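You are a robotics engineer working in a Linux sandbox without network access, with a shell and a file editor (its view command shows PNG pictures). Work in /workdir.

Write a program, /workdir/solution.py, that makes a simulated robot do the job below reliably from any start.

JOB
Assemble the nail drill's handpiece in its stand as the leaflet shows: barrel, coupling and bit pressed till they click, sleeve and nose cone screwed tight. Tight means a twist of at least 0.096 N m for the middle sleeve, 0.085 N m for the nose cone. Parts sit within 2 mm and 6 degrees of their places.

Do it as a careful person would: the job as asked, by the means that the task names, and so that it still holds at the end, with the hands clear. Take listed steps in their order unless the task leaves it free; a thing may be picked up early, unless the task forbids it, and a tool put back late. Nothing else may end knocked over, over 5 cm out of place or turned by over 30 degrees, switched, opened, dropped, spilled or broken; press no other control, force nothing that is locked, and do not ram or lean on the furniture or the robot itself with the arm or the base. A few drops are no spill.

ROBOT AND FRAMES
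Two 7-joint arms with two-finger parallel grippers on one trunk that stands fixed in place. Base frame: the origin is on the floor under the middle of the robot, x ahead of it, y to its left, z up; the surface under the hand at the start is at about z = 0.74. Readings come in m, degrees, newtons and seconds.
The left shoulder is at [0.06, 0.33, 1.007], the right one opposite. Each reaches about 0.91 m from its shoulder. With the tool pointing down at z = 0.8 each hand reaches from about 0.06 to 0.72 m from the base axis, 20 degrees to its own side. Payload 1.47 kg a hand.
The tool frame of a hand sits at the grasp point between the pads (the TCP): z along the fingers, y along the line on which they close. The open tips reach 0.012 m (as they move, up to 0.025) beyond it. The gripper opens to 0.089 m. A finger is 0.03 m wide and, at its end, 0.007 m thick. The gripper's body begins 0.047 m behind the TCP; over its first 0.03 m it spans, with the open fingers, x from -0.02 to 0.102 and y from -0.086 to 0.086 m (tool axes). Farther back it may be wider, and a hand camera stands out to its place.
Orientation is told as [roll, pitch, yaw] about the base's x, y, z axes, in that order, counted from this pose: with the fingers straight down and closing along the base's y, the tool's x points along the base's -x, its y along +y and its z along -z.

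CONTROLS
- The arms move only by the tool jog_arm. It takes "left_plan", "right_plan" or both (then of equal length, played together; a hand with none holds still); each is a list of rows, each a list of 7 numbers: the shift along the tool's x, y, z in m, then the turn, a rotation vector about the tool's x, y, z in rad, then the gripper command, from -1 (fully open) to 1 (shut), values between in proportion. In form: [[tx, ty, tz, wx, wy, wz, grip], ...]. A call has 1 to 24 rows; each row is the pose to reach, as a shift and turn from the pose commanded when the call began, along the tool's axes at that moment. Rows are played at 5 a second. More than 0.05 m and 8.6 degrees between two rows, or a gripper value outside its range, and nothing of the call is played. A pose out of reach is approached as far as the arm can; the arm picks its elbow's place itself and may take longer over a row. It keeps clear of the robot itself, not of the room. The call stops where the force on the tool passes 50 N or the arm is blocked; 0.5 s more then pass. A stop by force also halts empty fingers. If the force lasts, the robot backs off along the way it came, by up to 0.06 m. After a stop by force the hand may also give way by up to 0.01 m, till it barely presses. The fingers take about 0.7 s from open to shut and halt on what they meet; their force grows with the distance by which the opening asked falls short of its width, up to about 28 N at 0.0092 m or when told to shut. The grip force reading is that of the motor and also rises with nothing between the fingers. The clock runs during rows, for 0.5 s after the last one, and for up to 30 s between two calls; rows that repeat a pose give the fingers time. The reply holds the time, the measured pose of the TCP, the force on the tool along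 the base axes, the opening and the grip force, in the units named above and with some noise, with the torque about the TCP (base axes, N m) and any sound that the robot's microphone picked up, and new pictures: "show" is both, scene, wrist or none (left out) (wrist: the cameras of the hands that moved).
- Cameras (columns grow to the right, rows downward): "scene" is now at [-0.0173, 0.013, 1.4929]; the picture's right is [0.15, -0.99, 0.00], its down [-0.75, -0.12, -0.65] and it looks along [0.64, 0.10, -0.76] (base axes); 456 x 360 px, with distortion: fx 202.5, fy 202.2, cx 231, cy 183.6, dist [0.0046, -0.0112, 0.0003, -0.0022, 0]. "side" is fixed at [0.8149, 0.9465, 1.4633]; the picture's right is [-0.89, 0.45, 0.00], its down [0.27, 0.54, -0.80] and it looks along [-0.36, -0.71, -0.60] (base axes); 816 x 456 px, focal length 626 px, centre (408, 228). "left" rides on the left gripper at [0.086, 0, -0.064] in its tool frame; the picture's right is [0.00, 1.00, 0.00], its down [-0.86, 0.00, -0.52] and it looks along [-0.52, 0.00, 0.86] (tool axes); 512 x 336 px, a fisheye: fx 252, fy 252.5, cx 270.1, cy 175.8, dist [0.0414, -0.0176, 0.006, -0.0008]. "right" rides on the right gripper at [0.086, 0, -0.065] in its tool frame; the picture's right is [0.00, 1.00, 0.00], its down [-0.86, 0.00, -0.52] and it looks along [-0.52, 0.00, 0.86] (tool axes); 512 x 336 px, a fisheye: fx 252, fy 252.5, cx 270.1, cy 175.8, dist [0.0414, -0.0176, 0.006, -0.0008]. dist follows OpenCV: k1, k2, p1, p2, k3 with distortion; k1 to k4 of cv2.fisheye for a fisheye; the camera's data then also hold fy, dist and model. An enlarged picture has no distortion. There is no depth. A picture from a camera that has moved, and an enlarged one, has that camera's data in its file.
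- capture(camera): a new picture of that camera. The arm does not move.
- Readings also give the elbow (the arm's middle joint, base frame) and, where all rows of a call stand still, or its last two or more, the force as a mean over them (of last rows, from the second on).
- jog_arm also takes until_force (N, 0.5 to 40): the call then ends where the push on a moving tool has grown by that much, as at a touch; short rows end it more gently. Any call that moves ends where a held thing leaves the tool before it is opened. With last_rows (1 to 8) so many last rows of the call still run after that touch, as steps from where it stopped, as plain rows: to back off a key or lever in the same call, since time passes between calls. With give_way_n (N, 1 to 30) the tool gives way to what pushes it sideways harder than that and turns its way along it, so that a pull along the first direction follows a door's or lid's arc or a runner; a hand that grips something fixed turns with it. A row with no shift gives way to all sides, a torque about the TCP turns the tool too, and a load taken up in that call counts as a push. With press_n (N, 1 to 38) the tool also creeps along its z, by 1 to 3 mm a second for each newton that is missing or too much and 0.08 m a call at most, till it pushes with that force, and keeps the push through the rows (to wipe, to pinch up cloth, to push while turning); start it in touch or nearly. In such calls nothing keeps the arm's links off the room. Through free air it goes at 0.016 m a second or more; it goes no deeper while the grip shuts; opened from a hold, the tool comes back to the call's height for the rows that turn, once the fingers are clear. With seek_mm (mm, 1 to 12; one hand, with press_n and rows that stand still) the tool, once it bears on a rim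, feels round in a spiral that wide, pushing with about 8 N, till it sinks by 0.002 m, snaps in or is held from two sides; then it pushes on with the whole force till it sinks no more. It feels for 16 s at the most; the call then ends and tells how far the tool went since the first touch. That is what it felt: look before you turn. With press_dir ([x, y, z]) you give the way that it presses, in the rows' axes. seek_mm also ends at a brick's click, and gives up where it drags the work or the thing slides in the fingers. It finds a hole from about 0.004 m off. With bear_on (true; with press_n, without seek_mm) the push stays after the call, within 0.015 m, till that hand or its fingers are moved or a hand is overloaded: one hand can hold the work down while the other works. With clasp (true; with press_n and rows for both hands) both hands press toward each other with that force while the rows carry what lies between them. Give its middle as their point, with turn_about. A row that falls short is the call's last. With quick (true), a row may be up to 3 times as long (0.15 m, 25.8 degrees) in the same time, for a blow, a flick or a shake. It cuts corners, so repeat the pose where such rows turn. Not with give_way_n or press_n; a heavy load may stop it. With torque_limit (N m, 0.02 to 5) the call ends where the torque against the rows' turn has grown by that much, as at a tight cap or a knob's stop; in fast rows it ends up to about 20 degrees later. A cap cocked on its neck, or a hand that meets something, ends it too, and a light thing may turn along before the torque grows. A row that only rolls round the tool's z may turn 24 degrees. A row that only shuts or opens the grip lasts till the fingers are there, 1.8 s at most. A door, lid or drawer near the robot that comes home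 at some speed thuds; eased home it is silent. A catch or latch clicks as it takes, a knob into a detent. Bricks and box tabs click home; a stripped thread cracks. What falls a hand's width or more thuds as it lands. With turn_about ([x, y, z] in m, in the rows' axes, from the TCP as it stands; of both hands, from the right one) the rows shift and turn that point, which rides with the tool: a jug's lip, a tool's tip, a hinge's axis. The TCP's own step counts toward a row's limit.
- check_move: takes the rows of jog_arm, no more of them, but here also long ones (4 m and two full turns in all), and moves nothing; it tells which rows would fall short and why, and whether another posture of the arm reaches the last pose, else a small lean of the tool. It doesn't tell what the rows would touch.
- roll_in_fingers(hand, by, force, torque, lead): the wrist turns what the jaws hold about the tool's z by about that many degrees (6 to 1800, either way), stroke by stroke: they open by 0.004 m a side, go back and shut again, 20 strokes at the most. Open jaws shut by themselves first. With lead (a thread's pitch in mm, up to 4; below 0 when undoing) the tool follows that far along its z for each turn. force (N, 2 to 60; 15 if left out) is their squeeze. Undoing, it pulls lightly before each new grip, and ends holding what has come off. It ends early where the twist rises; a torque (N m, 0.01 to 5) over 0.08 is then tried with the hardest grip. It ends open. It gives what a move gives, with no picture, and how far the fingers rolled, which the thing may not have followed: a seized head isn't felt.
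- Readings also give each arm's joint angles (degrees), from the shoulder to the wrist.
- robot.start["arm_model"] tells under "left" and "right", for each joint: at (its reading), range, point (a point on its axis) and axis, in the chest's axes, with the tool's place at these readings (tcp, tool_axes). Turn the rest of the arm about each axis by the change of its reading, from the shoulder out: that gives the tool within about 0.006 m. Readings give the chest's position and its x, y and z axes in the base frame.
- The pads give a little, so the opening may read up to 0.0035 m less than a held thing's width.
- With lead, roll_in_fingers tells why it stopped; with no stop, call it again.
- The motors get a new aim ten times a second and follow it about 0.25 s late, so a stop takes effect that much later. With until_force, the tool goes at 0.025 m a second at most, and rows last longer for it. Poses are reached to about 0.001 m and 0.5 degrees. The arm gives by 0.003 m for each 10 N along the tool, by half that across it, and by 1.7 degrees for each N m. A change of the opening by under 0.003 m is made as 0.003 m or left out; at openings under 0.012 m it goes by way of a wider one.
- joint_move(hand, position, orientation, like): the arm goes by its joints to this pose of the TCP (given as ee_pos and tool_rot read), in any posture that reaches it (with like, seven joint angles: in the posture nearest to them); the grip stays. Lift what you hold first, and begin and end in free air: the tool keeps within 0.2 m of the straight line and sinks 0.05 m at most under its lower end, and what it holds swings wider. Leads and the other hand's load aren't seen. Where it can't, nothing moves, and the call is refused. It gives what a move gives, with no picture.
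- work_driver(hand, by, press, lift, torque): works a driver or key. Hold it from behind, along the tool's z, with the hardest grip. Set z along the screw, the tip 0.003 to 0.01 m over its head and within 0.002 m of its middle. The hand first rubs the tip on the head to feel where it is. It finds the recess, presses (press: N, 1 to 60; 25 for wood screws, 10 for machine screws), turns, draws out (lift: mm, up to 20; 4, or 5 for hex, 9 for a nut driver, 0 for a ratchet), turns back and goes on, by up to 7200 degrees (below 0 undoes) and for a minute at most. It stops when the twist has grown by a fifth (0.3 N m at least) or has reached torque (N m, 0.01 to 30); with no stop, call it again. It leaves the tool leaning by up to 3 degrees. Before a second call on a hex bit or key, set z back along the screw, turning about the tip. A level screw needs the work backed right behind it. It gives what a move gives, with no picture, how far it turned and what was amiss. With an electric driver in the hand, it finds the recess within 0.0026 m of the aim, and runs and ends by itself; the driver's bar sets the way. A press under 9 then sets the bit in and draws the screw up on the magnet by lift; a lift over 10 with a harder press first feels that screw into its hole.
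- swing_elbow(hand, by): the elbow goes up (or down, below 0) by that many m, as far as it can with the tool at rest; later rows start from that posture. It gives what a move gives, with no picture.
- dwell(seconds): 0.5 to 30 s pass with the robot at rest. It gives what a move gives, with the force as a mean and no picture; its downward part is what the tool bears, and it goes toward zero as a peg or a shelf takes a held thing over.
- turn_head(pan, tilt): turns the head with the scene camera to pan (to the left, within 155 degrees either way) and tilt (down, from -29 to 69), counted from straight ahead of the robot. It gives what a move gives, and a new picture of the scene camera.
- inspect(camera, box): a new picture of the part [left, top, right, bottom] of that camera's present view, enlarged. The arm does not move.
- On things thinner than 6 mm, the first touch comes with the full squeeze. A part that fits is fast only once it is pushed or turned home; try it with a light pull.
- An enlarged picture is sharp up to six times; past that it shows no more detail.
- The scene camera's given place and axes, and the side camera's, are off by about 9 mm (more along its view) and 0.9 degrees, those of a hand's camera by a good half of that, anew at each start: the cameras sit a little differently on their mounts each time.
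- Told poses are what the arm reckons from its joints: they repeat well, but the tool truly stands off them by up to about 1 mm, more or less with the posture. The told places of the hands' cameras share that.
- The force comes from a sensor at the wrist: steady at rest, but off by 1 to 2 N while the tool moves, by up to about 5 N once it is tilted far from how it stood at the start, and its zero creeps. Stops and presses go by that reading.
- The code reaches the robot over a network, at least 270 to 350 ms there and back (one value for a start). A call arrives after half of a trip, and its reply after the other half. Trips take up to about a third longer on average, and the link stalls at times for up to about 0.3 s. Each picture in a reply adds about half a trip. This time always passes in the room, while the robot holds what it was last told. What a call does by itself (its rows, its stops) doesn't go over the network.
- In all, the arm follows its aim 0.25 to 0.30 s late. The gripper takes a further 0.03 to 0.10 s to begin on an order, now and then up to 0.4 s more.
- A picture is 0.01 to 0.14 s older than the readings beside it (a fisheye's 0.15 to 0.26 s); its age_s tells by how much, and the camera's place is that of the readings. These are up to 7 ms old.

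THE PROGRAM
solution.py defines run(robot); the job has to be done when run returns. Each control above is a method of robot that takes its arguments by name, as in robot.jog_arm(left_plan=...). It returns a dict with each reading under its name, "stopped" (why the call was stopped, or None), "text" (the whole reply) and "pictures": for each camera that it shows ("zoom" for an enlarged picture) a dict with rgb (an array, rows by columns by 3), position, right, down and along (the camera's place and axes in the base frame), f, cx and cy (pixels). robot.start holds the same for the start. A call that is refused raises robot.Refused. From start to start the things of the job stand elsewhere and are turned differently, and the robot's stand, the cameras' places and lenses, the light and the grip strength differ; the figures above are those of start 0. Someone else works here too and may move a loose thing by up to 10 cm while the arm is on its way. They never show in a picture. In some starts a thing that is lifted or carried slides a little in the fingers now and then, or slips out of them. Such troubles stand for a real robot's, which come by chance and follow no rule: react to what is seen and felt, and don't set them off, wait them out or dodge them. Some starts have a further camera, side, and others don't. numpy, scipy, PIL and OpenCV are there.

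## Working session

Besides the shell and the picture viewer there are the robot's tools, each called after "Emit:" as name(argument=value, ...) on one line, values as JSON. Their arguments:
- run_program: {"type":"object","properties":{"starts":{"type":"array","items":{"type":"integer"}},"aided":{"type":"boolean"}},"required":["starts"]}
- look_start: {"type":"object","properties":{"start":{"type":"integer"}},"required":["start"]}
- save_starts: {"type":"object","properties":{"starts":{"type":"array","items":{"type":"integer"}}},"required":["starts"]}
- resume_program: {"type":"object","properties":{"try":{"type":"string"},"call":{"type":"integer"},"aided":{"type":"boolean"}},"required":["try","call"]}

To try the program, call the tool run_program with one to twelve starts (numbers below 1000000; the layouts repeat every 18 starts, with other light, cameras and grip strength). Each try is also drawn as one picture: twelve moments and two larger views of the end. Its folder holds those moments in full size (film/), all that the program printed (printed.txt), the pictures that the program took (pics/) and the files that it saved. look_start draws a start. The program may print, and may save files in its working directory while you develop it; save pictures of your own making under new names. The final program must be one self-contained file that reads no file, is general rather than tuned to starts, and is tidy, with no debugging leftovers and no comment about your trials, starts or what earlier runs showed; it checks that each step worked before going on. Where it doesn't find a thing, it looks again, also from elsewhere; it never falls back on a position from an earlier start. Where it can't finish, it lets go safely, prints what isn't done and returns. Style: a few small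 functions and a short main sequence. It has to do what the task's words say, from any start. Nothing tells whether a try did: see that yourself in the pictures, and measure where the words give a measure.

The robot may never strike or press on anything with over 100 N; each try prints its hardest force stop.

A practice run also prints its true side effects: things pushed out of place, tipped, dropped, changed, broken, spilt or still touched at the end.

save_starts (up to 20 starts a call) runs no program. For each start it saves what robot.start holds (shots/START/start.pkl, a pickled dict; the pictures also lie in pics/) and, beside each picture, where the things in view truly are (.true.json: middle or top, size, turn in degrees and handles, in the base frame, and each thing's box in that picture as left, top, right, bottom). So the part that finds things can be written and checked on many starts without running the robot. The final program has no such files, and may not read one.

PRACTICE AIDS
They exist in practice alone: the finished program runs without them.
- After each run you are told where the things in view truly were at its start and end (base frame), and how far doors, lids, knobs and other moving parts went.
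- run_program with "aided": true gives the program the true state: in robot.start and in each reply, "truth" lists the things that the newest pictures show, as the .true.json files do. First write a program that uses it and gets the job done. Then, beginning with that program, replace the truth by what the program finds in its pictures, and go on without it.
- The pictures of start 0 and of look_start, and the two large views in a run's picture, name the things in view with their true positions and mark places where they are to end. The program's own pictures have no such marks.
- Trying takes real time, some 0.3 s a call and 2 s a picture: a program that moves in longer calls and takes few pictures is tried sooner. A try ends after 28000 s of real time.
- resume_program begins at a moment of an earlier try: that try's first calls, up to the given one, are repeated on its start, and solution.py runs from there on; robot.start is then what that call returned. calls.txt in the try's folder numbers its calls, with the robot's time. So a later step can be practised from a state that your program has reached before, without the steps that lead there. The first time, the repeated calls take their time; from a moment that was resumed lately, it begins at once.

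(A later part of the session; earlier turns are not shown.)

```bash
cd /workdir; cat dev/10_geom.py dev/20_arm.py
```

```text
import contextlib
import itertools
import re

import cv2
import numpy as np
from scipy.ndimage import binary_fill_holes
from scipy.optimize import least_squares
from scipy.spatial.transform import Rotation

MM = 0.001
UP = np.array([0.0, 0.0, 1.0])
TOOL_DOWN = np.diag([-1.0, 1.0, -1.0])
RANDOM = np.random.default_rng(0)
norm = np.linalg.norm


class Trouble(Exception):
    """A step did not work out."""


# ---------------------------------------------------------------- geometry

def unit(v):
    return np.asarray(v, float) / norm(v, axis=-1, keepdims=True)


def heading(azimuth, elevation=0.0):
    a, e = np.radians(azimuth), np.radians(elevation)
    return np.array([np.cos(a) * np.cos(e), np.sin(a) * np.cos(e), np.sin(e)])


def azimuth_of(v):
    return np.degrees(np.arctan2(v[1], v[0]))


def angle(a, b):
    return np.degrees(np.arccos(np.clip(unit(a) @ unit(b), -1, 1)))


def pose(place=(0, 0, 0), axes=np.eye(3)):
    matrix = np.eye(4)
    matrix[:3, :3], matrix[:3, 3] = axes, place
    return matrix


def turn(axis, degrees):
    return pose(axes=Rotation.from_rotvec(np.radians(degrees) * unit(axis)).as_matrix())


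def twist(six):
    """The pose for a shift and a rotation vector."""
    return pose(six[:3], Rotation.from_rotvec(six[3:6]).as_matrix())


def along(place, axis, toward=(0.8, 0.6, 0.01)):
    """The pose at a place whose z is the axis and whose x points as nearly as it can toward a direction."""
    y = unit(np.cross(axis, toward))
    return pose(place, np.column_stack([np.cross(y, unit(axis)), y, unit(axis)]))


def inverse(matrix):
    return np.linalg.inv(matrix)


def apply(matrix, points):
    """Points moved by one pose or by each of several."""
    points = np.asarray(points, float)
    shift = matrix[..., :3, 3]
    return points @ np.swapaxes(matrix[..., :3, :3], -1, -2) + (shift[..., None, :] if points.ndim > 1 else shift)


def grid(*ranges):
    return np.array(list(itertools.product(*ranges)), float)


def first(items):
    return items[0]


def rings(section, count):
    """Points all round the z axis for each (radius, height)."""
    turns = np.linspace(0, 2 * np.pi, count, endpoint=False)
    return np.array([(r * np.cos(a), r * np.sin(a), z) for r, z in section for a in turns])


def rim(half, margin=0.0, count=12):
    """Points all round a rectangle."""
    corners = np.array([(-1, -1, 0), (1, -1, 0), (1, 1, 0), (-1, 1, 0)]) * (half + margin)
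    return np.concatenate([np.linspace(a, b, count, endpoint=False) for a, b in zip(corners, np.roll(corners, -1, 0))])

# ---------------------------------------------------------------- solids and clearance

class Solid:
    """A box (three half sizes) or a cylinder (radius, half length) that the hands keep off."""

    def __init__(self, where, *half):
        self.where, self.into, self.half = where, inverse(where), half

    def distance(self, points):
        x, y, z = np.moveaxis(apply(self.into, points), -1, 0)
        spans = (np.hypot(x, y), abs(z)) if len(self.half) == 2 else (abs(x), abs(y), abs(z))
        return np.max([span - half for span, half in zip(spans, self.half)], 0)

    def corners(self, margin):
        half = np.add(self.half, margin)
        return apply(self.where, grid(*np.outer(half, [-1, 1])) if len(half) == 3 else rings([half, half * [1, -1]], 16))


def clearance(solids, points, radii):
    """For each set of balls, its least distance from the solids."""
    least = np.full(len(points), 1.0)
    for solid in solids:
        least = np.minimum(least, (solid.distance(points) - radii).min(1))
    return least


def fingertip(opening):
    """How far the tips reach beyond the TCP: the fingers swing on 55 mm links."""
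    return np.sqrt(0.055 ** 2 - (opening / 2 - 0.0089) ** 2) - 0.030


def finger_balls(opening):
    """Balls (x, y, z, radius) in the tool frame that fill the two fingers."""
    rim = [(x, 3.5) for x in (-11.3, -5.5, 0, 5.5, 11.3)] + [(x, z) for x in (-11.5, 0, 11.5) for z in (9, 15, 22, 30)]
    balls = [(x, 3.5, back, 3.5) for x, back in rim] + [(x, 9, back, 4) for x in (-4, 4) for back in (13, 20, 28)]
    balls += [(0, 13, 44, 13), (0, 29, 56, 12), (0, 38, 68, 12)]
    return np.array([(x * MM, side * (opening / 2 + y * MM), fingertip(opening) - back * MM, r * MM)
                     for x, y, back, r in balls for side in (-1, 1)])


HAND_BALLS = MM * np.array(
    [(0, y, -72, 28) for y in (-28, 0, 28)] + [(0, y, -108, 37) for y in (-17, 17)]
    + [(0, 0, z, 46) for z in (-150, -195, -240)] + [(88, 0, -70, 27), (55, 0, -92, 17)])


def hand_solids(tool, opening):
    """What a hand hides from a camera, and the room that it takes."""
    tip = fingertip(opening)
    solids = [Solid(tool @ pose([0, 0, -0.16]), 0.035, 0.048, 0.113), Solid(tool @ pose([0.088, 0, -0.088]), 0.018, 0.018, 0.018)]
    for side in (-1, 1):
        for out, back, half in ((3.5, 19, (15, 3.5, 19)), (9.5, 27, (8, 3.5, 19)), (20, 57, (13, 20, 18))):
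            solids.append(Solid(tool @ pose([0, side * (opening / 2 + out * MM), tip - back * MM]), *np.multiply(half, MM)))
    return solids


# ---------------------------------------------------------------- arms

class Chain:
    """The kinematics of one arm, for many postures at once."""

    EASY = np.radians([0, 20, 0, 95, 0, 60, 0])
    STRAIN = np.array([0.3, 0.3, 0.6, 0.6, 0.3, 0.2, 0.12])

    def __init__(self, model, chest):
        self.zero, self.limits = np.radians(model["at"]), np.radians(model["range"])
        self.points, self.axes = apply(chest, model["point"]), unit(model["axis"]) @ chest[:3, :3].T
        self.tool = chest @ pose(model["tcp"], Rotation.from_matrix(np.transpose(model["tool_axes"])).as_matrix())

    def forward(self, joints):
        """The tool's poses, and a point on each joint's axis with its direction."""
        link, points, axes = np.tile(np.eye(4), (len(joints), 1, 1)), [], []
        for point, axis, turned in zip(self.points, self.axes, (joints - self.zero).T):
            points.append(apply(link, point))
            axes.append(link[:, :3, :3] @ axis)
            step = np.tile(np.eye(4), (len(joints), 1, 1))
            step[:, :3, :3] = Rotation.from_rotvec(turned[:, None] * axis).as_matrix()
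            step[:, :3, 3] = point - step[:, :3, :3] @ point
            link = link @ step
        return link @ self.tool, np.stack(points, 1), np.stack(axes, 1)

    def solve(self, goals, joints, steps=25):
        """Postures near the given ones that reach the goals, and whether they do."""
        low, high = self.limits[:, 0] + 0.17, self.limits[:, 1] - 0.17
        for step in range(steps):
            tool, points, axes = self.forward(joints)
            spin = Rotation.from_matrix(goals[:, :3, :3] @ tool[:, :3, :3].transpose(0, 2, 1)).as_rotvec()
            error = np.hstack([goals[:, :3, 3] - tool[:, :3, 3], 0.3 * spin])
            rates = np.concatenate([np.cross(axes, tool[:, None, :3, 3] - points), 0.3 * axes], 2)
            if step == 0:
                joints = joints + np.outer((spin * axes[:, 6]).sum(1), np.eye(7)[6])
                continue
            change = (rates @ np.linalg.solve(rates.transpose(0, 2, 1) @ rates + 3e-4 * np.eye(6), error[..., None]))[..., 0]
            joints = joints + change / np.maximum(1, 2.5 * abs(change).max(1, keepdims=True))
            joints[:, 6] = (joints[:, 6] + np.pi) % (2 * np.pi) - np.pi
            joints[:, :6] = np.clip(joints[:, :6], low[:6], high[:6])
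        return joints, (norm(error, axis=1) < 0.5 * MM) & (abs(joints[:, 6]) < high[6])

    def balls(self, joints):
        """Middles and radii of balls that fill the wrist and the forearm."""
        tool, points, axes = self.forward(joints)
        wrist, elbow = points[:, 5], points[:, 3]
        forearm = axes[:, 4] * ((elbow - wrist) * axes[:, 4]).sum(1, keepdims=True)
        middles = [wrist + share * forearm for share in (0, 0.2, 0.4, 0.6, 0.8)] + [(wrist + points[:, 6]) / 2, elbow]
        return np.stack(middles, 1), np.array([0.068, 0.068, 0.06, 0.055, 0.055, 0.055, 0.075])

    def postures(self, goals, solids):
        """The easiest posture for each goal and its strain, which is infinite where there is none."""
        reach = goals[:, :3, 3] - 0.25 * goals[:, :3, 2] - self.points[0]
        seeds = np.radians([[0, 20, 0, 95, 0, 60, 0], [-25, 25, 25, 95, 90, 50, 0], [25, 25, -25, 95, -90, 50, 0],
                            [25, 25, -25, 95, 90, 50, 0], [-25, 25, 25, 95, -90, 50, 0]])
        joints = np.tile(seeds, (len(goals), 1))
        joints[:, 0] += np.repeat(np.arctan2(reach[:, 1], reach[:, 0]) * self.axes[0, 2], len(seeds))
        joints, reached = self.solve(np.repeat(goals, len(seeds), 0), joints)
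        strain = (joints - self.EASY) ** 2 @ self.STRAIN + 8 * np.maximum(0, 0.75 - joints[:, 3])
        strain[~reached | (clearance(solids, *self.balls(joints)) < 0.02)] = np.inf
        best = np.arange(len(goals)) * len(seeds) + strain.reshape(len(goals), -1).argmin(1)
        return joints[best], strain[best]


class Rig:
    """The robot with its latest readings."""

    def __init__(self, robot):
        self.robot, self.readings, self.clicks = robot, dict(robot.start), 0
        self.left, self.right = Arm(self, "left", 1), Arm(self, "right", -1)
        self.left.other, self.right.other = self.right, self.left
        self.arms = [self.left, self.right]

    def call(self, control, **arguments):
        try:
            reply = getattr(self.robot, control)(**arguments)
        except self.robot.Refused as refusal:
            raise Trouble(f"{control} was refused: {refusal}") from refusal
        self.readings.update(reply)
        self.clicks += bool(re.search("heard.*(snap|click)", reply["text"]))
        if any(arm.held is not None and arm.opening < 1.2 * MM for arm in self.arms):
            raise Trouble("a part slipped out of the fingers")
        return reply


class Arm:
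    OPEN = 0.0888
    CAMERA = pose([0.086, 0, -0.0645], np.transpose([[0, 1, 0], [-0.8565, 0, -0.5161], [-0.5161, 0, 0.8565]]))

    def __init__(self, rig, name, side):
        start = rig.readings
        self.rig, self.name, self.side, self.other = rig, name, side, None
        self.chain = Chain(start["arm_model"][name], pose(start["chest position"], np.transpose(start["chest axes"])))
        self.lens = start["pictures"][name]
        self.mount_error, self.white = np.eye(4), np.ones(3)
        self.asked = self.OPEN
        self.held, self.load, self.source = None, np.zeros((0, 4)), None

    def reading(self, key):
        return np.array(self.rig.readings[f"{self.name}_{key}"], float)

    @property
    def tool(self):
        axes = Rotation.from_euler("xyz", self.reading("tool_rot"), degrees=True).as_matrix() @ TOOL_DOWN
        return pose(self.reading("ee_pos"), axes)

    @property
    def joints(self):
        return np.radians(self.reading("joint angles"))

    @property
    def opening(self):
        return float(self.reading("width"))

    def solids(self):
        middles, radii = self.chain.balls(self.joints[None])
        return hand_solids(self.tool, self.opening) + [Solid(pose(m), r, r) for m, r in zip(middles[0], radii)]

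    def room(self, tools, solids):
        """How far the hand, with what it holds, stays from the solids at each of the tool poses."""
        balls = np.vstack([finger_balls(self.opening), HAND_BALLS, self.load])
        return clearance(solids, apply(tools, balls[:, :3]), balls[:, 3])

    def jog(self, *goals, opening=None, pace=0.035, hold=0, **options):
        """Moves the tool in straight lines through the goals; hold repeats the last one."""
        self.asked = self.asked if opening is None else opening
        grip = float(np.clip(1 - 2 * self.asked / self.OPEN, -1, 1))
        path, last = [], self.tool
        for goal in goals or [last]:
            way = inverse(last) @ goal
            whole = np.r_[way[:3, 3], Rotation.from_matrix(way[:3, :3]).as_rotvec()]
            count = int(max(1, np.ceil(norm(whole[:3]) / pace), np.ceil(norm(whole[3:]) / 0.12)))
            path += [last @ twist(whole * step / count) for step in range(1, count + 1)]
            last = goal
        path += [last] * hold
        for first in range(0, len(path), 24):
            ways = inverse(self.tool) @ np.array(path[first:first + 24])
            rows = np.column_stack([ways[:, :3, 3], Rotation.from_matrix(ways[:, :3, :3]).as_rotvec(), [grip] * len(ways)])
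            reply = self.rig.call("jog_arm", **{f"{self.name}_plan": rows.tolist()}, **options)
            if reply["stopped"]:
                break
        return reply

    def shifted(self, shift):
        return pose(shift) @ self.tool

    def swing(self, joints):
        """Goes to a posture along the straight line between the joint angles."""
        start = self.joints
        count = int(np.ceil((abs(joints - start) * [1, 1, 1, 1, 0.7, 0.7, 0.2]).max() / 0.9))
        for posture in np.linspace(start, joints, count + 1)[1:]:
            tool = self.chain.forward(posture[None])[0][0]
            orientation = Rotation.from_matrix(tool[:3, :3] @ TOOL_DOWN).as_euler("xyz", degrees=True)
            self.rig.call("joint_move", hand=self.name, position=tool[:3, 3].tolist(),
                          orientation=orientation.tolist(), like=np.degrees(posture).tolist())

    def travel(self, goal, joints, solids):
        """Goes to a pose in free air, lifting and drawing back as far as the way needs."""
        solids = solids + self.other.solids()
        ends = np.array([self.tool, goal])
        for up, back in ((0, 0), (0.04, 0), (0.09, 0.02), (0.15, 0.06), (0.22, 0.1), (0.26, 0.2)):
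            raised = ends.copy()
            raised[:, 2, 3] = np.maximum(ends[:, 2, 3], ends[:, 2, 3].min() + up)
            raised[:, 0, 3] -= np.clip(ends[:, 0, 3] - 0.4, 0, back)
            postures, reached = self.chain.solve(raised, np.array([self.joints, joints]))
            path = np.linspace(*postures, 30)
            rises = np.concatenate([np.linspace(end, top, 8) for end, top in zip(ends, raised)])
            if (reached.all() and self.room(self.chain.forward(path)[0], solids).min() > 0.02
                    and clearance(solids, *self.chain.balls(path)).min() > 0.015
                    and self.room(rises, solids).min() > min(0.008, self.room(ends, solids).min() - MM)):
                break
        else:
            raise Trouble(f"the {self.name} hand finds no clear way")
        if norm(raised[0] - ends[0]) > MM:
            self.jog(raised[0])
        self.swing(postures[1])
        if norm(raised[1] - ends[1]) > MM:
            self.jog(goal)

    def reach(self, goals, solids, costs=0.0, room=0.025):
        """Goes to the easiest of several poses and tells which one it was."""
        goals, everything = np.array(goals), solids + self.other.solids()
        joints, strain = self.chain.postures(goals, everything)
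        strain = strain + costs + 0.1 * abs(joints - self.joints).max(1)
        strain[self.room(goals, everything) < room] = np.inf
        for best in np.argsort(strain)[:min(6, np.isfinite(strain).sum())]:
            try:
                self.travel(goals[best], joints[best], solids)
                return best
            except Trouble:
                continue
        raise Trouble(f"the {self.name} hand cannot get there")

    def looks(self, target, direction, distance, rolls=range(0, 360, 45)):
        """Tool poses from which the camera, standing off in a direction, sees the target clear of the fingers."""
        camera = along(target + distance * direction, -direction, -UP) @ turn(UP, -90)
        return [camera @ turn(UP, roll) @ turn([1, 0, 0], -8) @ inverse(self.CAMERA) for roll in rolls]

    def picture(self, target, size):
        """An enlarged picture, some size across, of a point."""
        x, y, z = apply(inverse(self.tool @ self.mount_error @ self.CAMERA), target)
        off = np.arctan2(np.hypot(x, y), z)
        off *= 1 + np.polyval([*self.lens["dist"][::-1], 0], off ** 2)
        middle = [self.lens["cx"], self.lens["cy"]] + self.lens["f"] * off * unit([x, y])
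        half = np.clip(self.lens["f"] * np.arctan(size / 2 / norm([x, y, z])), 43, 165)
        middle = np.clip(middle, half, np.subtract(self.lens["rgb"].shape[1::-1], half))
        box = np.r_[middle - half, middle + half].round().astype(int).tolist()
        shot = self.rig.call("inspect", camera=self.name, box=box)["pictures"]["zoom"]
        return View(shot, self.tool @ self.mount_error @ inverse(self.tool), self.white)
```

```bash
cd /workdir; cat dev/30_vision.py dev/40_parts.py
```

```text
# ---------------------------------------------------------------- pictures

class View:
    """An undistorted picture, the pose of the camera that took it, and the colour in which that sees white.
    Edges in the ignored pixels are no evidence of anything."""

    def __init__(self, shot, correction=np.eye(4), white=1.0):
        axes = Rotation.from_matrix(np.column_stack([shot["right"], shot["down"], shot["along"]])).as_matrix()
        self.camera = correction @ pose(shot["position"], axes)
        self.rgb, self.white = np.asarray(shot["rgb"], np.float32), white
        self.focal, self.centre = shot["f"], np.array([shot["cx"], shot["cy"]]) - 0.5
        self.ignored, self.blurred = np.zeros(self.rgb.shape[:2], bool), {}

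    @property
    def eye(self):
        return self.camera[:3, 3]

    def pixels(self, points):
        local = apply(inverse(self.camera), points)
        return self.centre + self.focal * local[..., :2] / np.maximum(local[..., 2:], 1e-6)

    def ground(self, height):
        """For each pixel, where its ray meets a level plane."""
        rows, columns = np.indices(self.rgb.shape[:2])
        rays = np.dstack([columns - self.centre[0], rows - self.centre[1], np.full(rows.shape, self.focal)])
        rays = rays @ self.camera[:3, :3].T
        return self.eye + rays * (height - self.eye[2]) / np.minimum(rays[..., 2:], -1e-3)

    def colours(self, points):
        return sample(self.rgb, self.pixels(points)[None])[0]

    def cover(self, solids, margin):
        """The pixels that solids take up, with a margin round them."""
        mask = np.zeros(self.rgb.shape[:2], np.uint8)
        for solid in solids:
            corners = solid.corners(margin)
            corners = corners[(corners - self.eye) @ self.camera[:3, 2] > 0.02]
            if len(corners):
                cv2.fillConvexPoly(mask, cv2.convexHull(self.pixels(corners).round().astype(np.int32)), 1)
        return mask > 0

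    def edges(self, level):
        """The vectors of the crisp edges, not those of shadows, cut to lengths of about 1 and blurred by 2 ** level pixels."""
        if not self.blurred:
            vectors = edge_vectors(self.rgb)
            power = norm(vectors, axis=2) + 1e-6
            crisp = 1.45 * np.maximum(0, power - cv2.GaussianBlur(power, (0, 0), 3)) / (power + 0.3 + 3 * np.median(power))
            self.blurred[0] = vectors * (crisp * ~self.ignored / power)[..., None]
        if level not in self.blurred:
            self.blurred[level] = cv2.GaussianBlur(self.blurred[0], (0, 0), 0.6 * 2 ** level) * 2 ** (level - 1)
        return self.blurred[level]


def edge_vectors(rgb):
    """Each pixel's edge as a vector at twice its normal's angle, so that dark to light counts like light to dark."""
    image = cv2.GaussianBlur(np.sqrt(rgb + 6), (0, 0), 0.9)
    dx, dy = cv2.Sobel(image, -1, 1, 0), cv2.Sobel(image, -1, 0, 1)
    return np.dstack([(dx * dx - dy * dy).sum(2), (2 * dx * dy).sum(2)])


def sample(image, pixels):
    """The image's values at a table of pixels; zero outside."""
    return cv2.remap(image, np.clip(pixels, -9, 9000).astype(np.float32), None, cv2.INTER_LINEAR)


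class Shape:
    """A body of revolution about z: its section as a closed row of (radius, height) in mm."""

    def __init__(self, *section):
        self.section = np.array(section, float) * MM
        self.radius, self.length = self.section.max(0)
        self.inside = np.zeros((int(self.length * 1e4) + 3, int(self.radius * 1e4) + 3), np.uint8)
        cv2.fillPoly(self.inside, [np.round(self.section * 1e4 + [0, 1]).astype(np.int32)], 255)
        self.inside = cv2.erode(self.inside, np.ones((3, 3)))

    def middle(self, where):
        return apply(where, [0, 0, self.length / 2])

    def visible(self, points, where, eye, blinds):
        """Which of its own points neither the body nor the blinds hide from an eye."""
        sight = points[:, None] + unit(apply(inverse(where), eye) - points)[:, None] * np.geomspace(0.3 * MM, 0.1, 30)[:, None]
        hidden = sample(self.inside, np.dstack([norm(sight[..., :2], axis=2) * 1e4, sight[..., 2] * 1e4 + 1])).any(1)
        return ~hidden & (clearance(blinds, apply(where, sight[:, 10:]), 0) > 0)

    def outline(self, where, eye, blinds=(), count=300):
        """Points on the rims and flanks that an eye sees, and the directions of these lines."""
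        local = apply(inverse(where), eye)
        facing, starts, ends = np.arctan2(local[1], local[0]), self.section, np.roll(self.section, -1, 0)
        spacing = (np.pi * starts[:, 0].sum() + 2 * self.length) / count
        marks = []
        for (r0, z0), (r1, z1) in zip(starts, ends):
            marks += [(r0, z0, a, 0, 0, 1) for a in np.linspace(0, 2 * np.pi, int(2 * np.pi * r0 / spacing), endpoint=False)]
            limb = (r0 + (r1 - r0) * (local[2] - z0) / (z1 - z0)) / np.hypot(*local[:2]) if z1 > z0 else 2
            if abs(limb) < 1:
                marks += [(r0 + t * (r1 - r0), z0 + t * (z1 - z0), facing + side * np.arccos(limb), r1 - r0, z1 - z0, 0)
                          for t in np.arange(0.25 * spacing, z1 - z0, 0.5 * spacing) / (z1 - z0) for side in (-1, 1)]
        r, z, a, outward, upward, around = np.array(marks).T
        points = np.column_stack([r * np.cos(a), r * np.sin(a), z])
        lines = np.column_stack([outward * np.cos(a) - around * np.sin(a), outward * np.sin(a) + around * np.cos(a), upward])
        seen = self.visible(points, where, eye, blinds)
        return apply(where, points[seen]), unit(lines[seen]) @ where[:3, :3].T


class Match:
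    """How well lines in space lie on the edges of a view, for many small motions of them."""

    def __init__(self, view, points, lines, middle):
        within = ((view.pixels(points) > 0) & (view.pixels(points) < view.ignored.shape[::-1])).all(1)
        points, lines = points[within], lines[within]
        self.view, self.at = view, view.pixels(points)
        self.count = len(points) - 0.5 * view.ignored[tuple(self.at.T[::-1].astype(int))].sum()
        dx, dy = unit(view.pixels(points + 1e-4 * lines) - self.at + 1e-9).T
        self.normals = np.column_stack([dy * dy - dx * dx, -2 * dx * dy]).astype(np.float32)
        motions = [np.broadcast_to(e, points.shape) for e in np.eye(3)] + [np.cross(e, points - middle) for e in np.eye(3)]
        self.rates = np.array([(view.pixels(points + 1e-5 * m) - self.at).ravel() / 1e-5 for m in motions])

    def sums(self, motions, vagueness=np.zeros((1, 6))):
        """The summed fit for each motion, on edges blurred to suit motions as large as the vague ones."""
        if not self.count:
            return np.zeros(len(motions))
        level = int(np.clip(np.log2(1e-3 + 0.35 * np.sqrt(np.mean((vagueness @ self.rates) ** 2))) + 0.5, 0, 4))
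        pixels = self.at + (motions @ self.rates).reshape(len(motions), -1, 2)
        return sample(self.view.edges(level), pixels).reshape(len(motions), -1) @ self.normals.ravel()


def align(outline, where, middle, views, spread, apparent=np.inf, rounds=12, tries=400):
    """Moves a pose, by about the rows of spread (shift and turn about the middle) but in the pictures by no more than
    about the apparent distance, till its outline lies on their edges. Gives it with the share of the outline found."""
    spread = np.array(spread, float)
    found, scatter = np.zeros(len(spread)), None
    for _ in range(3):
        base, moved = found, pose(middle) @ twist(found @ spread) @ pose(-middle) @ where
        matches = [Match(view, *outline(moved, view.eye), middle + found @ spread[:, :3]) for view in views]
        count = max(30, sum(match.count for match in matches))
        if scatter is None:
            effects = np.hstack([spread @ m.rates * norm(middle - m.view.eye) / m.view.focal / apparent for m in matches])
            scatter = inverse(np.eye(len(spread)) + effects @ effects.T / count)
        for _ in range(rounds // 3):
            guesses = RANDOM.multivariate_normal(found, scatter, tries)
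            scores = sum(match.sums((guesses - base) @ spread, (guesses[:30] - found) @ spread) for match in matches) / count
            elite = guesses[np.argsort(0.002 * (guesses ** 2).sum(1) - scores)[:tries // 16]]
            scatter = 0.8 * np.cov(elite.T) + 0.2 * np.outer(*[elite.mean(0) - found] * 2) + 0.06 * scatter
            found = elite.mean(0)
    score = sum(match.sums((found - base)[None] @ spread)[0] for match in matches) / count
    return pose(middle) @ twist(found @ spread) @ pose(-middle) @ where, float(score)


def fit(shape, where, views, shift, tilt=0.0, rise=None, blinds=(), **effort):
    """Aligns a shape that may be off by a shift (a rise, if that differs) and a tilt in degrees."""
    spread = [[shift, 0, 0, 0, 0, 0], [0, shift, 0, 0, 0, 0], [0, 0, shift if rise is None else rise, 0, 0, 0]]
    spread += [[0, 0, 0, *np.radians(tilt) * axis] for axis in where[:3, :2].T if tilt]
    return align(lambda at, eye: shape.outline(at, eye, blinds), where, shape.middle(where), views, spread, **effort)


def fit_lines(loops, where, views, shift, yaw):
    """Aligns closed rows of points that may be off by a level shift and by a turn in degrees about the upright."""
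    points = np.concatenate([(loop + np.roll(loop, -1, 0)) / 2 for loop in loops])
    lines = np.concatenate([unit(loop - np.roll(loop, -1, 0)) for loop in loops])
    spread = np.diag([shift, shift, 0, 0, 0, np.radians(yaw)])[[0, 1, 5]]
    return align(lambda at, _: (apply(at, points), lines @ at[:3, :3].T), where, where[:3, 3], views, spread, rounds=18)

# ---------------------------------------------------------------- the kit

class Part(Shape):
    """A part of the handpiece, in mm: grip is the stretch that the pads may take, and mark a colour with the stretch
    of the section that shows it. Its foot is in its host once it is lower than entry, and home at seat, both counted
    from the stand's foot; the fingers may leave it the slack above that. Tight is the twist that its thread needs."""

    def __init__(self, name, section, grip=(0, 0), mark=None, host=None, entry=0, seat=0, slack=0, clicks=False, tight=0):
        super().__init__(*section)
        self.name, self.mark, self.host, self.clicks, self.tight = name, mark, host, clicks, tight
        self.grip, self.entry, self.seat, self.slack = np.multiply(grip, MM), entry * MM, seat * MM, slack * MM
        self.bands = []
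        for (r0, z0), (r1, z1) in zip(self.section, self.section[1:]):
            if z1 > z0 and self.bands and abs(max(r0, r1) - self.bands[-1][0]) < 0.9 * MM:
                self.bands[-1] = (max(r0, r1, self.bands[-1][0]), self.bands[-1][1], z1)
            elif z1 > z0:
                self.bands.append((max(r0, r1), z0, z1))
        self.width = 2 * max((r for r, z0, z1 in self.bands if z0 < self.grip[1] and z1 > self.grip[0]), default=0)

    def solids(self, where):
        return [Solid(where @ pose([0, 0, (z0 + z1) / 2]), r, (z1 - z0) / 2) for r, z0, z1 in self.bands]

    def likeness(self, where, views, blinds):
        """From 0.4 to 1: whether the views show the part's colour where it belongs."""
        colour, *ends = self.mark
        points, hits = rings(MM * np.linspace(*ends, 5), 24), []
        for view in views:
            seen = self.visible(points, where, view.eye, blinds)
            rgb = view.colours(apply(where, points))[seen] + 5
            hits += list(COLOURS[colour](*(rgb / view.white).T / np.median(view.rgb[::8, ::8, 1])))
        return 0.4 + 0.6 * min(1.0, (sum(hits) + 2) / (0.5 * len(hits) + 3))


COLOURS = {"red": lambda r, g, b: (r > 1.3 * g) & (b > 0.8 * g), "yellow": lambda r, g, b: (g > 1.5 * b) & (r > 0.9 * g),
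           "blue": lambda r, g, b: b > 1.6 * r, "black": lambda r, g, b: r + g + b < 1.3,
           "bare": lambda r, g, b: (r < 1.3 * g) & (b < 1.5 * r) & (r + g + b > 1.0)}

STAND = Part("stand", [(0, 0), (55, 0), (55, 12), (52, 15), (26, 15), (21, 18.2), (21, 39), (21, 42), (20, 43), (14.9, 43),
                       (13.4, 41.5), (13.4, 39), (13.4, 15), (0, 15)])
BARREL = Part("barrel", [(0, 0), (11.5, 0), (13, 1.5), (13, 8), (13, 32), (13, 34), (13, 36), (13, 38), (13, 40), (13, 42),
                         (13, 44), (13, 46), (13, 52), (11.6, 52), (11.6, 59), (11, 60), (10.4, 60), (9.8, 59.3), (9.8, 12), (0, 12)],
              grip=(2, 52), mark=("red", (13, 10), (13, 50)), host=STAND, entry=37, seat=15, slack=3, clicks=True)
MOTOR = Part("motor", [(0, 0), (9, 0), (9.5, 0.6), (9.5, 6.4), (9.5, 17.7), (9.5, 43.8), (9.5, 60), (8.6, 61), (1.6, 61),
                       (1.6, 68.2), (0.8, 69), (0, 69)],
             grip=(1, 60), mark=("blue", (9.5, 19), (9.5, 42)), host=BARREL, entry=55, seat=27, slack=2)
COUPLING = Part("coupling", [(3, 0), (5.5, 0), (6, 0.5), (6, 17.5), (5.5, 18), (4.4, 18), (3.4, 17), (3.4, 9), (2, 9), (2, 1.1)],
                grip=(0.5, 17.5), mark=("yellow", (6, 2), (6, 16)), host=MOTOR, entry=93, seat=88, slack=2, clicks=True)
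SLEEVE = Part("middle sleeve", [(12.2, 0), (13.5, 0), (13.5, 38), (12.5, 40), (9.8, 40), (9.8, 58.4), (9.8, 65.1), (9, 66),
                                (7.4, 66), (7.4, 63), (5, 63), (5, 40), (11.8, 30)],
              grip=(1, 38), mark=("red", (13.5, 2), (13.5, 36)), host=BARREL, entry=73.2, seat=67, slack=4, tight=0.096)
BEARING = Part("bearing", [(3.8, 0), (6.5, 0), (7, 0.4), (7, 7.4), (6.5, 8), (6, 8), (4.4, 8), (3.8, 8), (3.3, 7.4), (3.3, 0.4)],
               grip=(0.4, 7.4), mark=("red", (4.8, 8), (5.6, 8)), host=SLEEVE, entry=131.7, seat=130, slack=1)
SPINDLE = Part("spindle", [(0, 0), (2.2, 0), (3, 0.8), (3, 38), (5.5, 38), (5.5, 54.8), (4.5, 56), (2.5, 56), (1.5, 55),
                           (1.5, 42), (0, 42)],
               grip=(38, 55), mark=("yellow", (5.5, 40), (5.5, 54)), host=SLEEVE, entry=104, seat=100)
RING = Part("lock ring", [(10.8, 0), (12, 0), (12.5, 0.6), (12.5, 17.4), (12, 18), (10.8, 18), (10.2, 17.4), (10.2, 0.6)],
            grip=(0.6, 17.4), mark=("black", (12.5, 2), (12.5, 16)), host=SLEEVE, entry=118, seat=107, slack=2)
CONE = Part("nose cone", [(10.8, 0), (11.9, 0), (12.5, 0.6), (12.5, 14), (7.7, 28.5), (7.2, 29), (5.9, 29), (5.9, 20),
                          (10.1, 8.5), (10.1, 0.6)],
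            grip=(0.6, 14), mark=("bare", (12.2, 15), (8, 27.5)), host=SLEEVE, entry=131.2, seat=125, slack=4, tight=0.085)
BIT = Part("bit", [(0, 0), (0.7, 0), (1.2, 0.6), (1.2, 21), (1.65, 21), (1.65, 23.7), (2.2, 24.2), (3.2, 25.2), (3.2, 38.4),
                   (2.4, 40), (0, 40)],
           grip=(25, 38.5), mark=("yellow", (3.2, 26), (3.2, 38)), host=CONE, entry=151, seat=142, clicks=True)
LEAFLET_ORDER = [BARREL, MOTOR, COUPLING, SLEEVE, BEARING, SPINDLE, RING, CONE, BIT]
PITCH = 1.1  # of both threads, in mm
TOLERANCE = 1.6 * MM  # by which a part that is home may seem off its seat

# The lesson board's half sizes, and its holders as x, y from its middle, radius and height in mm.
BOARD = np.array([0.1, 0.28, 0.0045])
HOLDERS = {MOTOR: (50, 235, 14.2, 12), COUPLING: (50, 165, 1.4, 7), SLEEVE: (50, 100, 18.2, 7), BARREL: (-35, 165, 17.5, 8),
           BEARING: (50, -100, 4.7, 7), SPINDLE: (50, -165, 7.7, 22), RING: (50, -235, 8.5, 5.5), CONE: (-35, -130, 8.5, 5.5),
           BIT: (-35, -200, 5.7, 13)}
STAND_FOOT = 3 * MM
BOARD_LINES = [rim(BOARD, 0, 50), rim(BOARD, -5 * MM, 50)] + [
    MM * (rings([(radius, height)], int(3 * radius)) + [x, y, 0]) for x, y, radius, height in HOLDERS.values()]
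# The leaflet's half sizes, and how it leans back from the middle of its lower edge.
LEAFLET = np.array([0.15, 0.21, 0])
LEAFLET_LEAN = turn([0, 1, 0], -62) @ pose([LEAFLET[0], 0, 0])
LEAFLET_LINES = [apply(LEAFLET_LEAN, rim(LEAFLET, 0, 100))]


class Bench:
    """What has been seen on the table. The board's pose is that of its top, the leaflet's that of its lower edge.
    Loose parts have a pose, fitted ones a height over the stand's foot, and lost ones the place where they last were."""

    def __init__(self):
        self.table, self.stand, self.board, self.leaflet = 0.74, None, None, None
        self.clutter, self.loose, self.fitted, self.lost = [], {}, {STAND: 0.0}, {}

    def layer(self, height):
        return Solid(pose([0.8, 0, self.table + height - 0.1]), 0.6, 1.0, 0.1)

    def surfaces(self):
        return [self.layer(0), Solid(self.board @ pose([0, 0, -BOARD[2]]), *BOARD)]

    def holder(self, part):
        return apply(self.board, MM * np.r_[HOLDERS[part][:2], 0])

    def holders(self):
        return [Solid(pose(self.holder(part) + height * MM / 2 * UP), radius * MM, height * MM / 2)
                for part, (_, _, radius, height) in HOLDERS.items()]

    def on_axis(self, height):
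        return self.stand[:3, 3] + height * UP

    def stack(self, without=None):
        return [solid for part, height in self.fitted.items() if part is not without
                for solid in part.solids(pose(self.on_axis(height)))]

    def things(self, without=None):
        loose = [solid for part, where in self.loose.items() if part is not without for solid in part.solids(where)]
        leaflet = Solid(self.leaflet @ LEAFLET_LEAN @ pose([0, 0, -0.03]), *LEAFLET[:2], 0.03)
        return [leaflet] + self.holders() + self.clutter + self.stack(without) + loose

    def solids(self, without=None):
        return [self.layer(0.15)] if self.board is None else self.surfaces() + self.things(without)

    def floor(self, place):
        """The point of the table or the board that is under a place."""
        over_board = (abs(apply(inverse(self.board), place)[:2]) < BOARD[:2]).all()
        return np.r_[place[:2], self.board[2, 3] if over_board else self.table]

    def top(self):
        return max(height + part.length for part, height in self.fitted.items())

    def lose(self, part, place):
        self.loose.pop(part, None)
        self.fitted.pop(part, None)
        self.lost[part] = self.floor(place) + 0.015 * UP
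```

```bash
cd /workdir; cat dev/45_scene.py dev/50_seeing.py
```

```text
# ---------------------------------------------------------------- finding things in pictures

def placements(xs, ys, z, yaws=(0,)):
    poses = np.repeat([turn(UP, yaw) for yaw in yaws], len(xs) * len(ys), 0)
    poses[:, :3, 3] = np.tile(grid(xs, ys, [z]), (len(yaws), 1))
    return poses


def best_placement(view, feature, inside, outside, poses):
    """Of many poses, the one that best puts some points where a feature of the picture is high and others where it is low."""
    feature = cv2.GaussianBlur(feature.astype(np.float32), (0, 0), 1.5)
    high, low = (sample(feature, view.pixels(apply(poses, points))) for points in (inside, outside))
    return poses[np.sqrt(np.clip(high - low, 0, None) * (high * low != 0)).mean(1).argmax()]


def slid(view, part, where, reach):
    """The level shift of a pose, within some reach, that best suits a view, led by its score."""
    steps = np.arange(-reach, reach, 2 * MM)
    shifts = grid(steps, steps, *[[0]] * 4)
    match = Match(view, *part.outline(where, view.eye, count=120), part.middle(where))
    scores = match.sums(shifts, 4 * MM * np.eye(6)[:2]) / max(match.count, 30)
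    return scores.max(), pose(shifts[scores.argmax(), :3]) @ where


def cloth(view, scale):
    """The pixels of a heap of pink cloth, at a scale in pixels to the millimetre."""
    red, green, blue = np.moveaxis((view.rgb + 5) / view.white, 2, 0)
    mask = binary_fill_holes((red > 1.12 * green) & (blue > 1.02 * green)).astype(np.uint8)
    for operation, size in ((cv2.MORPH_CLOSE, 12), (cv2.MORPH_OPEN, 34), (cv2.MORPH_DILATE, 6)):
        mask = cv2.morphologyEx(mask, operation, disc(size * scale))
    return mask


def disc(size):
    return cv2.getStructuringElement(cv2.MORPH_ELLIPSE, (int(size) | 1,) * 2)


def read_scene(view, bench):
    """Places the board, the stand, the leaflet and any heap of cloth roughly, and tells whether their outlines are there."""
    red, _, blue = np.moveaxis(np.log(view.rgb + 5), 2, 0)
    xs, ys, yaws = np.arange(0.42, 0.8, 0.01), np.arange(-0.3, 0.35, 0.01), range(-20, 21, 4)
    board = best_placement(view, blue - red, rim(BOARD, -0.014), rim(BOARD, 0.014), placements(xs, ys, bench.table + 2 * BOARD[2], yaws))
    board, board_score = fit_lines(BOARD_LINES, board, [view], 0.004, 1.5)
    leaflet = best_placement(view, blue, *(apply(LEAFLET_LEAN, rim(LEAFLET, gap)) for gap in (-0.012, 0.012)),
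                             placements(xs[:25] - xs[0] + board[0, 3] + 0.08, ys, bench.table, yaws))
    leaflet, leaflet_score = fit_lines(LEAFLET_LINES, leaflet, [view], 0.006, 2)
    anchors = apply(board, grid(np.arange(-0.16, 0.17, 0.08), np.arange(-0.24, 0.25, 0.08), [STAND_FOOT]))
    stand = max((slid(view, STAND, pose(anchor), 0.045) for anchor in anchors), key=first)[1]
    stand, stand_score = fit(STAND, stand, [view], 0.003, rise=1e-4)
    say('  scene', board_score, leaflet_score, stand_score)
    if min(board_score, leaflet_score, stand_score) < 0.1:
        return False
    bench.board, bench.leaflet, bench.stand = board, leaflet, stand
    view.white = np.median(view.colours(apply(leaflet @ LEAFLET_LEAN, rim(LEAFLET, -0.06))), 0)
    ground, scale = view.ground(bench.table + 0.055), MM * view.focal / norm(board[:3, 3] - view.eye)
    depth = cv2.distanceTransform(cloth(view, scale) & (ground[..., 0] < 0.95), cv2.DIST_L2, 5)
    middle = ground.reshape(-1, 3)[depth.argmax()]
    radius = depth.max() * norm(middle - view.eye) / view.focal
    bench.clutter = [Solid(pose([*middle[:2], bench.table]), share * radius, height)
                     for share, height in ((1, 0.04), (0.87, 0.07), (0.72, 0.1), (0.55, 0.13)) if radius > 0.04]
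    return True


def lumps(view, bench, hand):
    """Places in a view from above where edges of all directions meet that no known thing accounts for,
    each with its strength. Thin bright lettering is rubbed out first."""
    ground, middle = view.ground(bench.table + 0.018), len(view.rgb) // 2
    scale = MM * view.focal / norm(ground[middle, middle] - view.eye)
    rubbed = cv2.morphologyEx(view.rgb, cv2.MORPH_OPEN, disc(3.6 * scale))
    vectors = edge_vectors(np.where((view.rgb - rubbed).min(2, keepdims=True) > 0.5 * np.ptp(view.rgb - rubbed, axis=2)[..., None],
                                    rubbed, view.rgb))
    vectors /= (norm(vectors, axis=2) + 5)[..., None]
    known = [solid for solid in bench.things() if solid not in bench.clutter]
    known += [Solid(pose(corner), 4 * MM, 9 * MM) for corner in apply(bench.board, rim(BOARD, 0, 1))]
    vectors[view.cover(known, 2.5 * MM) | view.cover(hand, 6 * MM) | (cloth(view, scale) > 0)] = 0
    mixed = (cv2.GaussianBlur(norm(vectors, axis=2), (0, 0), 8 * scale)
             - norm(cv2.GaussianBlur(vectors, (0, 0), 8 * scale), axis=2)).astype(np.float32)
    peaks = (mixed == cv2.dilate(mixed, np.ones((int(25 * scale),) * 2))) & (mixed > 0.12)
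    peaks &= (ground[..., 0] > 0.3) & (abs(ground[..., 1]) < 0.62)
    return sorted(zip(mixed[peaks], ground[peaks]), key=first, reverse=True)


def resting(part, axis, floor):
    """A part's pose with its middle over a point of the floor and its lowest edge on that."""
    radii, heights = part.section.T
    lowest = (heights * axis[2] - radii * norm(axis[:2])).min()
    return along(floor - lowest * UP - axis * [1, 1, 0] * part.length / 2, axis)


def flipped(part, where):
    return where @ pose([0, 0, part.length]) @ turn([1, 0, 0], 180)


def judged(bench, part, where, views, shift, tilt, apparent):
    """A part's pose fitted to the views, led by a score for its outline and its colour."""
    blinds = [solid for solid in bench.things(part) if solid.distance(part.middle(where)) < 0.06]
    where, score = fit(part, where, views, shift, tilt, blinds=blinds, apparent=apparent, rounds=18)
    return score * part.likeness(where, views, blinds), part, where


def weight(guess):
    """A guess's score, favouring a large part over a small one that fits a piece of it."""
    score, part, _ = guess
    return score * (part.length + 2 * part.radius) ** 0.25


def guesses(bench, part, view, place):
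    """The likeliest poses in one view of a part near a place: standing, lying, leaning, or on its holder."""
    floor, short = bench.floor(place), part.length < 0.035
    lying = [apply(turn(np.cross(view.eye - place, axis), dip), axis)
             for axis in map(heading, range(0, 360, 12 if short else 6)) for dip in (-18, 0, 18)]
    leaning = [heading(azimuth, 62) for azimuth in range(0, 360, 45) if short]
    starts = []
    for axes, reach, count in (([UP, -UP], 0.03, 2), (lying, part.length / 2 + 0.012, 4), (leaning, 0.025, 1)):
        found = [slid(view, part, resting(part, axis, floor), reach) for axis in axes]
        starts += [where for _, where in sorted(found, key=first)[-count:]]
    if norm(bench.holder(part) - floor) < 0.03:
        starts += [pose(bench.holder(part) + rise * MM * UP) for rise in (0, HOLDERS[part][3])]
    return [judged(bench, part, where, [view], 0.007, 14, 0.0015) for where in starts]


def sinking(bench, part, where):
    """How far a part seems to sink into the table or the board."""
    return max(0, -min(solid.distance(apply(where, rings(part.section, 30))).min() for solid in bench.surfaces()))


def confirmed(bench, found, views):
    """The best of the guesses, either way round and at any depth along the first view's line of sight."""
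    def likely(guess):
        return weight(guess) * np.clip(1.3 - sinking(bench, *guess[1:]) / 0.008, 0.3, 1)

    found, tried = sorted(found, key=weight), []
    rivals = {guess[1]: guess for guess in found[:-2] if guess[1] is not found[-1][1]}
    for _, part, where in found[-2:] + sorted(rivals.values(), key=weight)[-2:]:
        sight = unit(part.middle(where) - views[0].eye)
        tried += [judged(bench, part, pose(depth * sight) @ start, views, 0.004, 8, 0.002)
                  for start in (where, flipped(part, where)) for depth in (-0.008, 0, 0.008)]
    _, part, where = max(tried, key=likely)
    fine = [judged(bench, part, start, views, 0.0007, 2, 0.0005) for start in (where, flipped(part, where)) * 2]
    confirmed.tried = tried + fine
    return max(fine, key=likely)


# ---------------------------------------------------------------- looking

def park(arm, bench):
    """Takes a hand back to its own side, out of the other's way and of the head's view."""
    rest = pose([0.33, arm.side * 0.42, 1.0], TOOL_DOWN)
    if norm(arm.tool[:3, 3] - rest[:3, 3]) > 0.01:
        arm.reach([rest], bench.solids())


def aim(arm, bench, target, directions, distance, costs=0.0, subject=None, headroom=0.0):
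    """Points a hand's camera at a target from the easiest of some directions that leave the view of it free."""
    rays = target + np.array(directions)[:, None] * np.linspace(0.025, distance, 40)[:, None]
    free = clearance(bench.things(subject) + arm.other.solids(), rays, 0.0)
    costs = costs + np.clip(3 - free / 0.005, 0, 9)
    goals = np.array([arm.looks(target, direction, distance) for direction in directions])
    arm.reach(goals.reshape(-1, 4, 4), bench.solids() + [bench.layer(headroom)], np.repeat(costs, goals.shape[1]), room=0.015)


def look(arm, bench, target, directions, distance, size, costs=0.0, subject=None):
    """A picture of a target, taken from over the height of any part that has not been found yet."""
    park(arm.other, bench)
    aim(arm, bench, target, directions, distance, costs, subject, headroom=0.07)
    return arm.picture(target, size)


def look_down(arm, bench, target, size):
    return look(arm, bench, target, [heading(azimuth, 76) for azimuth in (180, 135, 225)], 1.15 * size, size)


def overview(rig, bench):
    """Reads the layout of the table with the head's camera."""
    for arm in rig.arms:
        park(arm, bench)
    for pan in (0, 15, -15):
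        shot = rig.call("turn_head", pan=pan, tilt=48)["pictures"]["scene"]
        bounds = View(shot).pixels([(0.55, 0.6, bench.table), (0.55, -0.6, bench.table), (0.3, 0, bench.table), (1.05, 0, 1.05)])
        box = np.clip([bounds.min(0), bounds.max(0)], 0, shot["rgb"].shape[1::-1]).astype(int).ravel().tolist()
        if read_scene(View(rig.call("inspect", camera="scene", box=box)["pictures"]["zoom"]), bench):
            return
    raise Trouble("the lesson board, the stand and the leaflet were not all seen")


def calibrate(arm, bench):
    """Finds how the hand's camera sits on its mount, and where the stand is, from views all round the stand."""
    tools, sightings, whites = [], [], []

    def misfits(guess):
        seen = np.array(tools) @ twist(guess[:6]) @ inverse(np.array(tools)) @ sightings
        return np.r_[(seen[:, :3, 3] - guess[6:]).ravel() / (0.6 * MM), seen[:, :2, 2].ravel() / 0.003,
                     guess[:3] / 0.005, guess[3:6] / 0.009]

    for azimuth, elevation, distance in ((0, 70, 0.22), (90, 45, 0.22), (20, 42, 0.2), (60, 28, 0.23), (0, 21, 0.26)):
        directions = [heading(180 - arm.side * (azimuth + off), elevation + up) for up in (0, 8) for off in (0, -12, 12)]
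        view = look(arm, bench, STAND.middle(bench.stand), directions, distance, 0.16 if tools else 0.21, [0, 0.5, 0.5, 2, 2, 2], STAND)
        rough = bench.stand if tools else slid(view, STAND, bench.stand, 0.05)[1]
        where, score = max((fit(STAND, rough, [view], shift, 0.6, blinds=bench.stack(STAND), rounds=21)
                            for shift in (0.003, 0.006, 0.012)), key=lambda result: result[1])
        say('  calib', arm.name, azimuth, elevation, where[:3, 3], score)
        if score > 0.25:
            tools.append(arm.tool)
            sightings.append(arm.tool @ inverse(arm.mount_error) @ inverse(arm.tool) @ where)
            whites.append(np.median(view.colours(apply(where, rings([(0.035, 0.015), (0.045, 0.015)], 40))), 0))
            solution = least_squares(misfits, np.r_[np.zeros(6), where[:3, 3]], loss="soft_l1", x_scale=0.005).x
            arm.mount_error, bench.stand = twist(solution[:6]), pose(solution[6:])
    if len(tools) < 4:
        raise Trouble("the stand was not seen well enough")
    say('  calibrated', solution, abs(misfits(solution)[:3 * len(tools)] * 0.6).max())
    arm.white = np.sqrt(3) * np.median(unit(whites), 0)


def get_bearings(rig, bench):
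    """Finds the stand, the board and the leaflet: roughly with the head, then closely with each hand."""
    TAG[0] = 'scene'
    overview(rig, bench)
    views = []
    for arm in rig.arms:
        TAG[0] = 'calib'
        before = bench.stand
        calibrate(arm, bench)
        error = bench.stand @ inverse(before)
        bench.table, bench.board, bench.leaflet = bench.table + error[2, 3], error @ bench.board, error @ bench.leaflet
        bench.clutter = [Solid(error @ solid.where, *solid.half) for solid in bench.clutter]
        TAG[0] = 'board'
        views.append(look_down(arm, bench, apply(bench.board, [0.04, arm.side * 0.17, 0]), 0.3))
    bench.board = fit_lines(BOARD_LINES, bench.board, views, 0.003, 0.8)[0]
    bench.leaflet = fit_lines(LEAFLET_LINES, bench.leaflet, views, 0.004, 1)[0]


def nearer(rig, place):
    return rig.left if place[1] > 0 else rig.right


def examine(arm, bench, place):
    """Tells from two close views which part is at a place, if any, and notes its pose."""
    known = [solid for solid in bench.things()[1:] if solid not in bench.clutter]
    TAG[0] = 'examine'; NOTE.update(place=place, loose={p.name: w for p, w in bench.loose.items()})
    view = look(arm, bench, place, [heading(azimuth, 58) for azimuth in range(0, 360, 30)], 0.2, 0.14)
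    view.ignored = view.cover(known, MM)
    found = [guess for part in LEAFLET_ORDER if part not in bench.fitted for guess in guesses(bench, part, view, place)]
    score, part, where = max(found, key=weight)
    say('  examine', arm.name, place, part.name, score)
    if score < 0.22:
        return
    sides = np.array([heading(azimuth, elevation) for azimuth in range(0, 360, 30) for elevation in (32, 44)])
    costs = 8 * (sides @ unit(view.eye - place)) ** 4 + 4 * sides[:, 2] + 3 * (1 - abs(sides @ where[:3, 2])) * (part is COUPLING)
    TAG[0] = 'second'
    second = look(arm, bench, part.middle(where), sides, 0.2, 0.1, costs, part)
    second.ignored = second.cover(known, MM)
    score, part, where = confirmed(bench, found, [view, second])
    tell_found(score, part, where, confirmed.tried)
    if score > (0.4 if part in bench.loose else 0.3):
        where = flipped(part, where) if part is RING and where[2, 2] < 0 else where
        bench.loose[part] = pose(sinking(bench, part, where) * UP) @ where
        bench.clutter = [solid for solid in bench.clutter if solid.distance(part.middle(where)) > 0.025]


def survey(rig, bench, stations, least):
    """The places, strongest first, where pictures from over some stations show something unknown."""
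    for station in stations:
        arm = nearer(rig, station)
        TAG[0] = 'survey'; NOTE.update(loose={p.name: w for p, w in bench.loose.items()})
        with contextlib.suppress(Trouble):
            found = lumps(look_down(arm, bench, station, 0.28), bench, hand_solids(arm.tool, arm.opening))
            say('  survey', station, [round(float(s), 2) for s, _ in found[:8]])
            yield from (place for strength, place in found if strength > least)


def leads(rig, bench, wanted):
    """Where to look for parts: where they last were, round the board, on their holders, and all over the table."""
    last = [bench.lost[part] for part in wanted if part in bench.lost]
    close = apply(bench.board, [(x * side, y, 0) for y, side in ((-0.33, 1), (-0.11, -1), (0.11, 1), (0.33, -1)) for x in (-0.1, 0.1)])
    wide = grid([0.42, 0.6, 0.78], np.arange(-0.5, 0.51, 0.2), [bench.table])
    if last:
        close, wide = (sorted(stations, key=lambda station: norm(station - last[0])) for stations in (close, wide))
    yield from last
    yield from survey(rig, bench, [*last, *close], 0.27)
    yield from (bench.holder(part) + 0.015 * UP for part in wanted if part not in bench.loose)
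    yield from survey(rig, bench, wide, 0.2)


def search(rig, bench, wanted):
    """Looks until the wanted parts are found or no place is left to look at."""
    tried = []
    for place in leads(rig, bench, wanted):
        known = [solid for part, where in bench.loose.items() for solid in part.solids(where)]
        if clearance(known, place[None, None], 0)[0] > 0.008 and sum(norm(place - other) < 0.015 for other in tried) < 2:
            tried.append(place)
            with contextlib.suppress(Trouble):
                examine(nearer(rig, place), bench, place)
        if all(part in bench.loose for part in wanted):
            return
```

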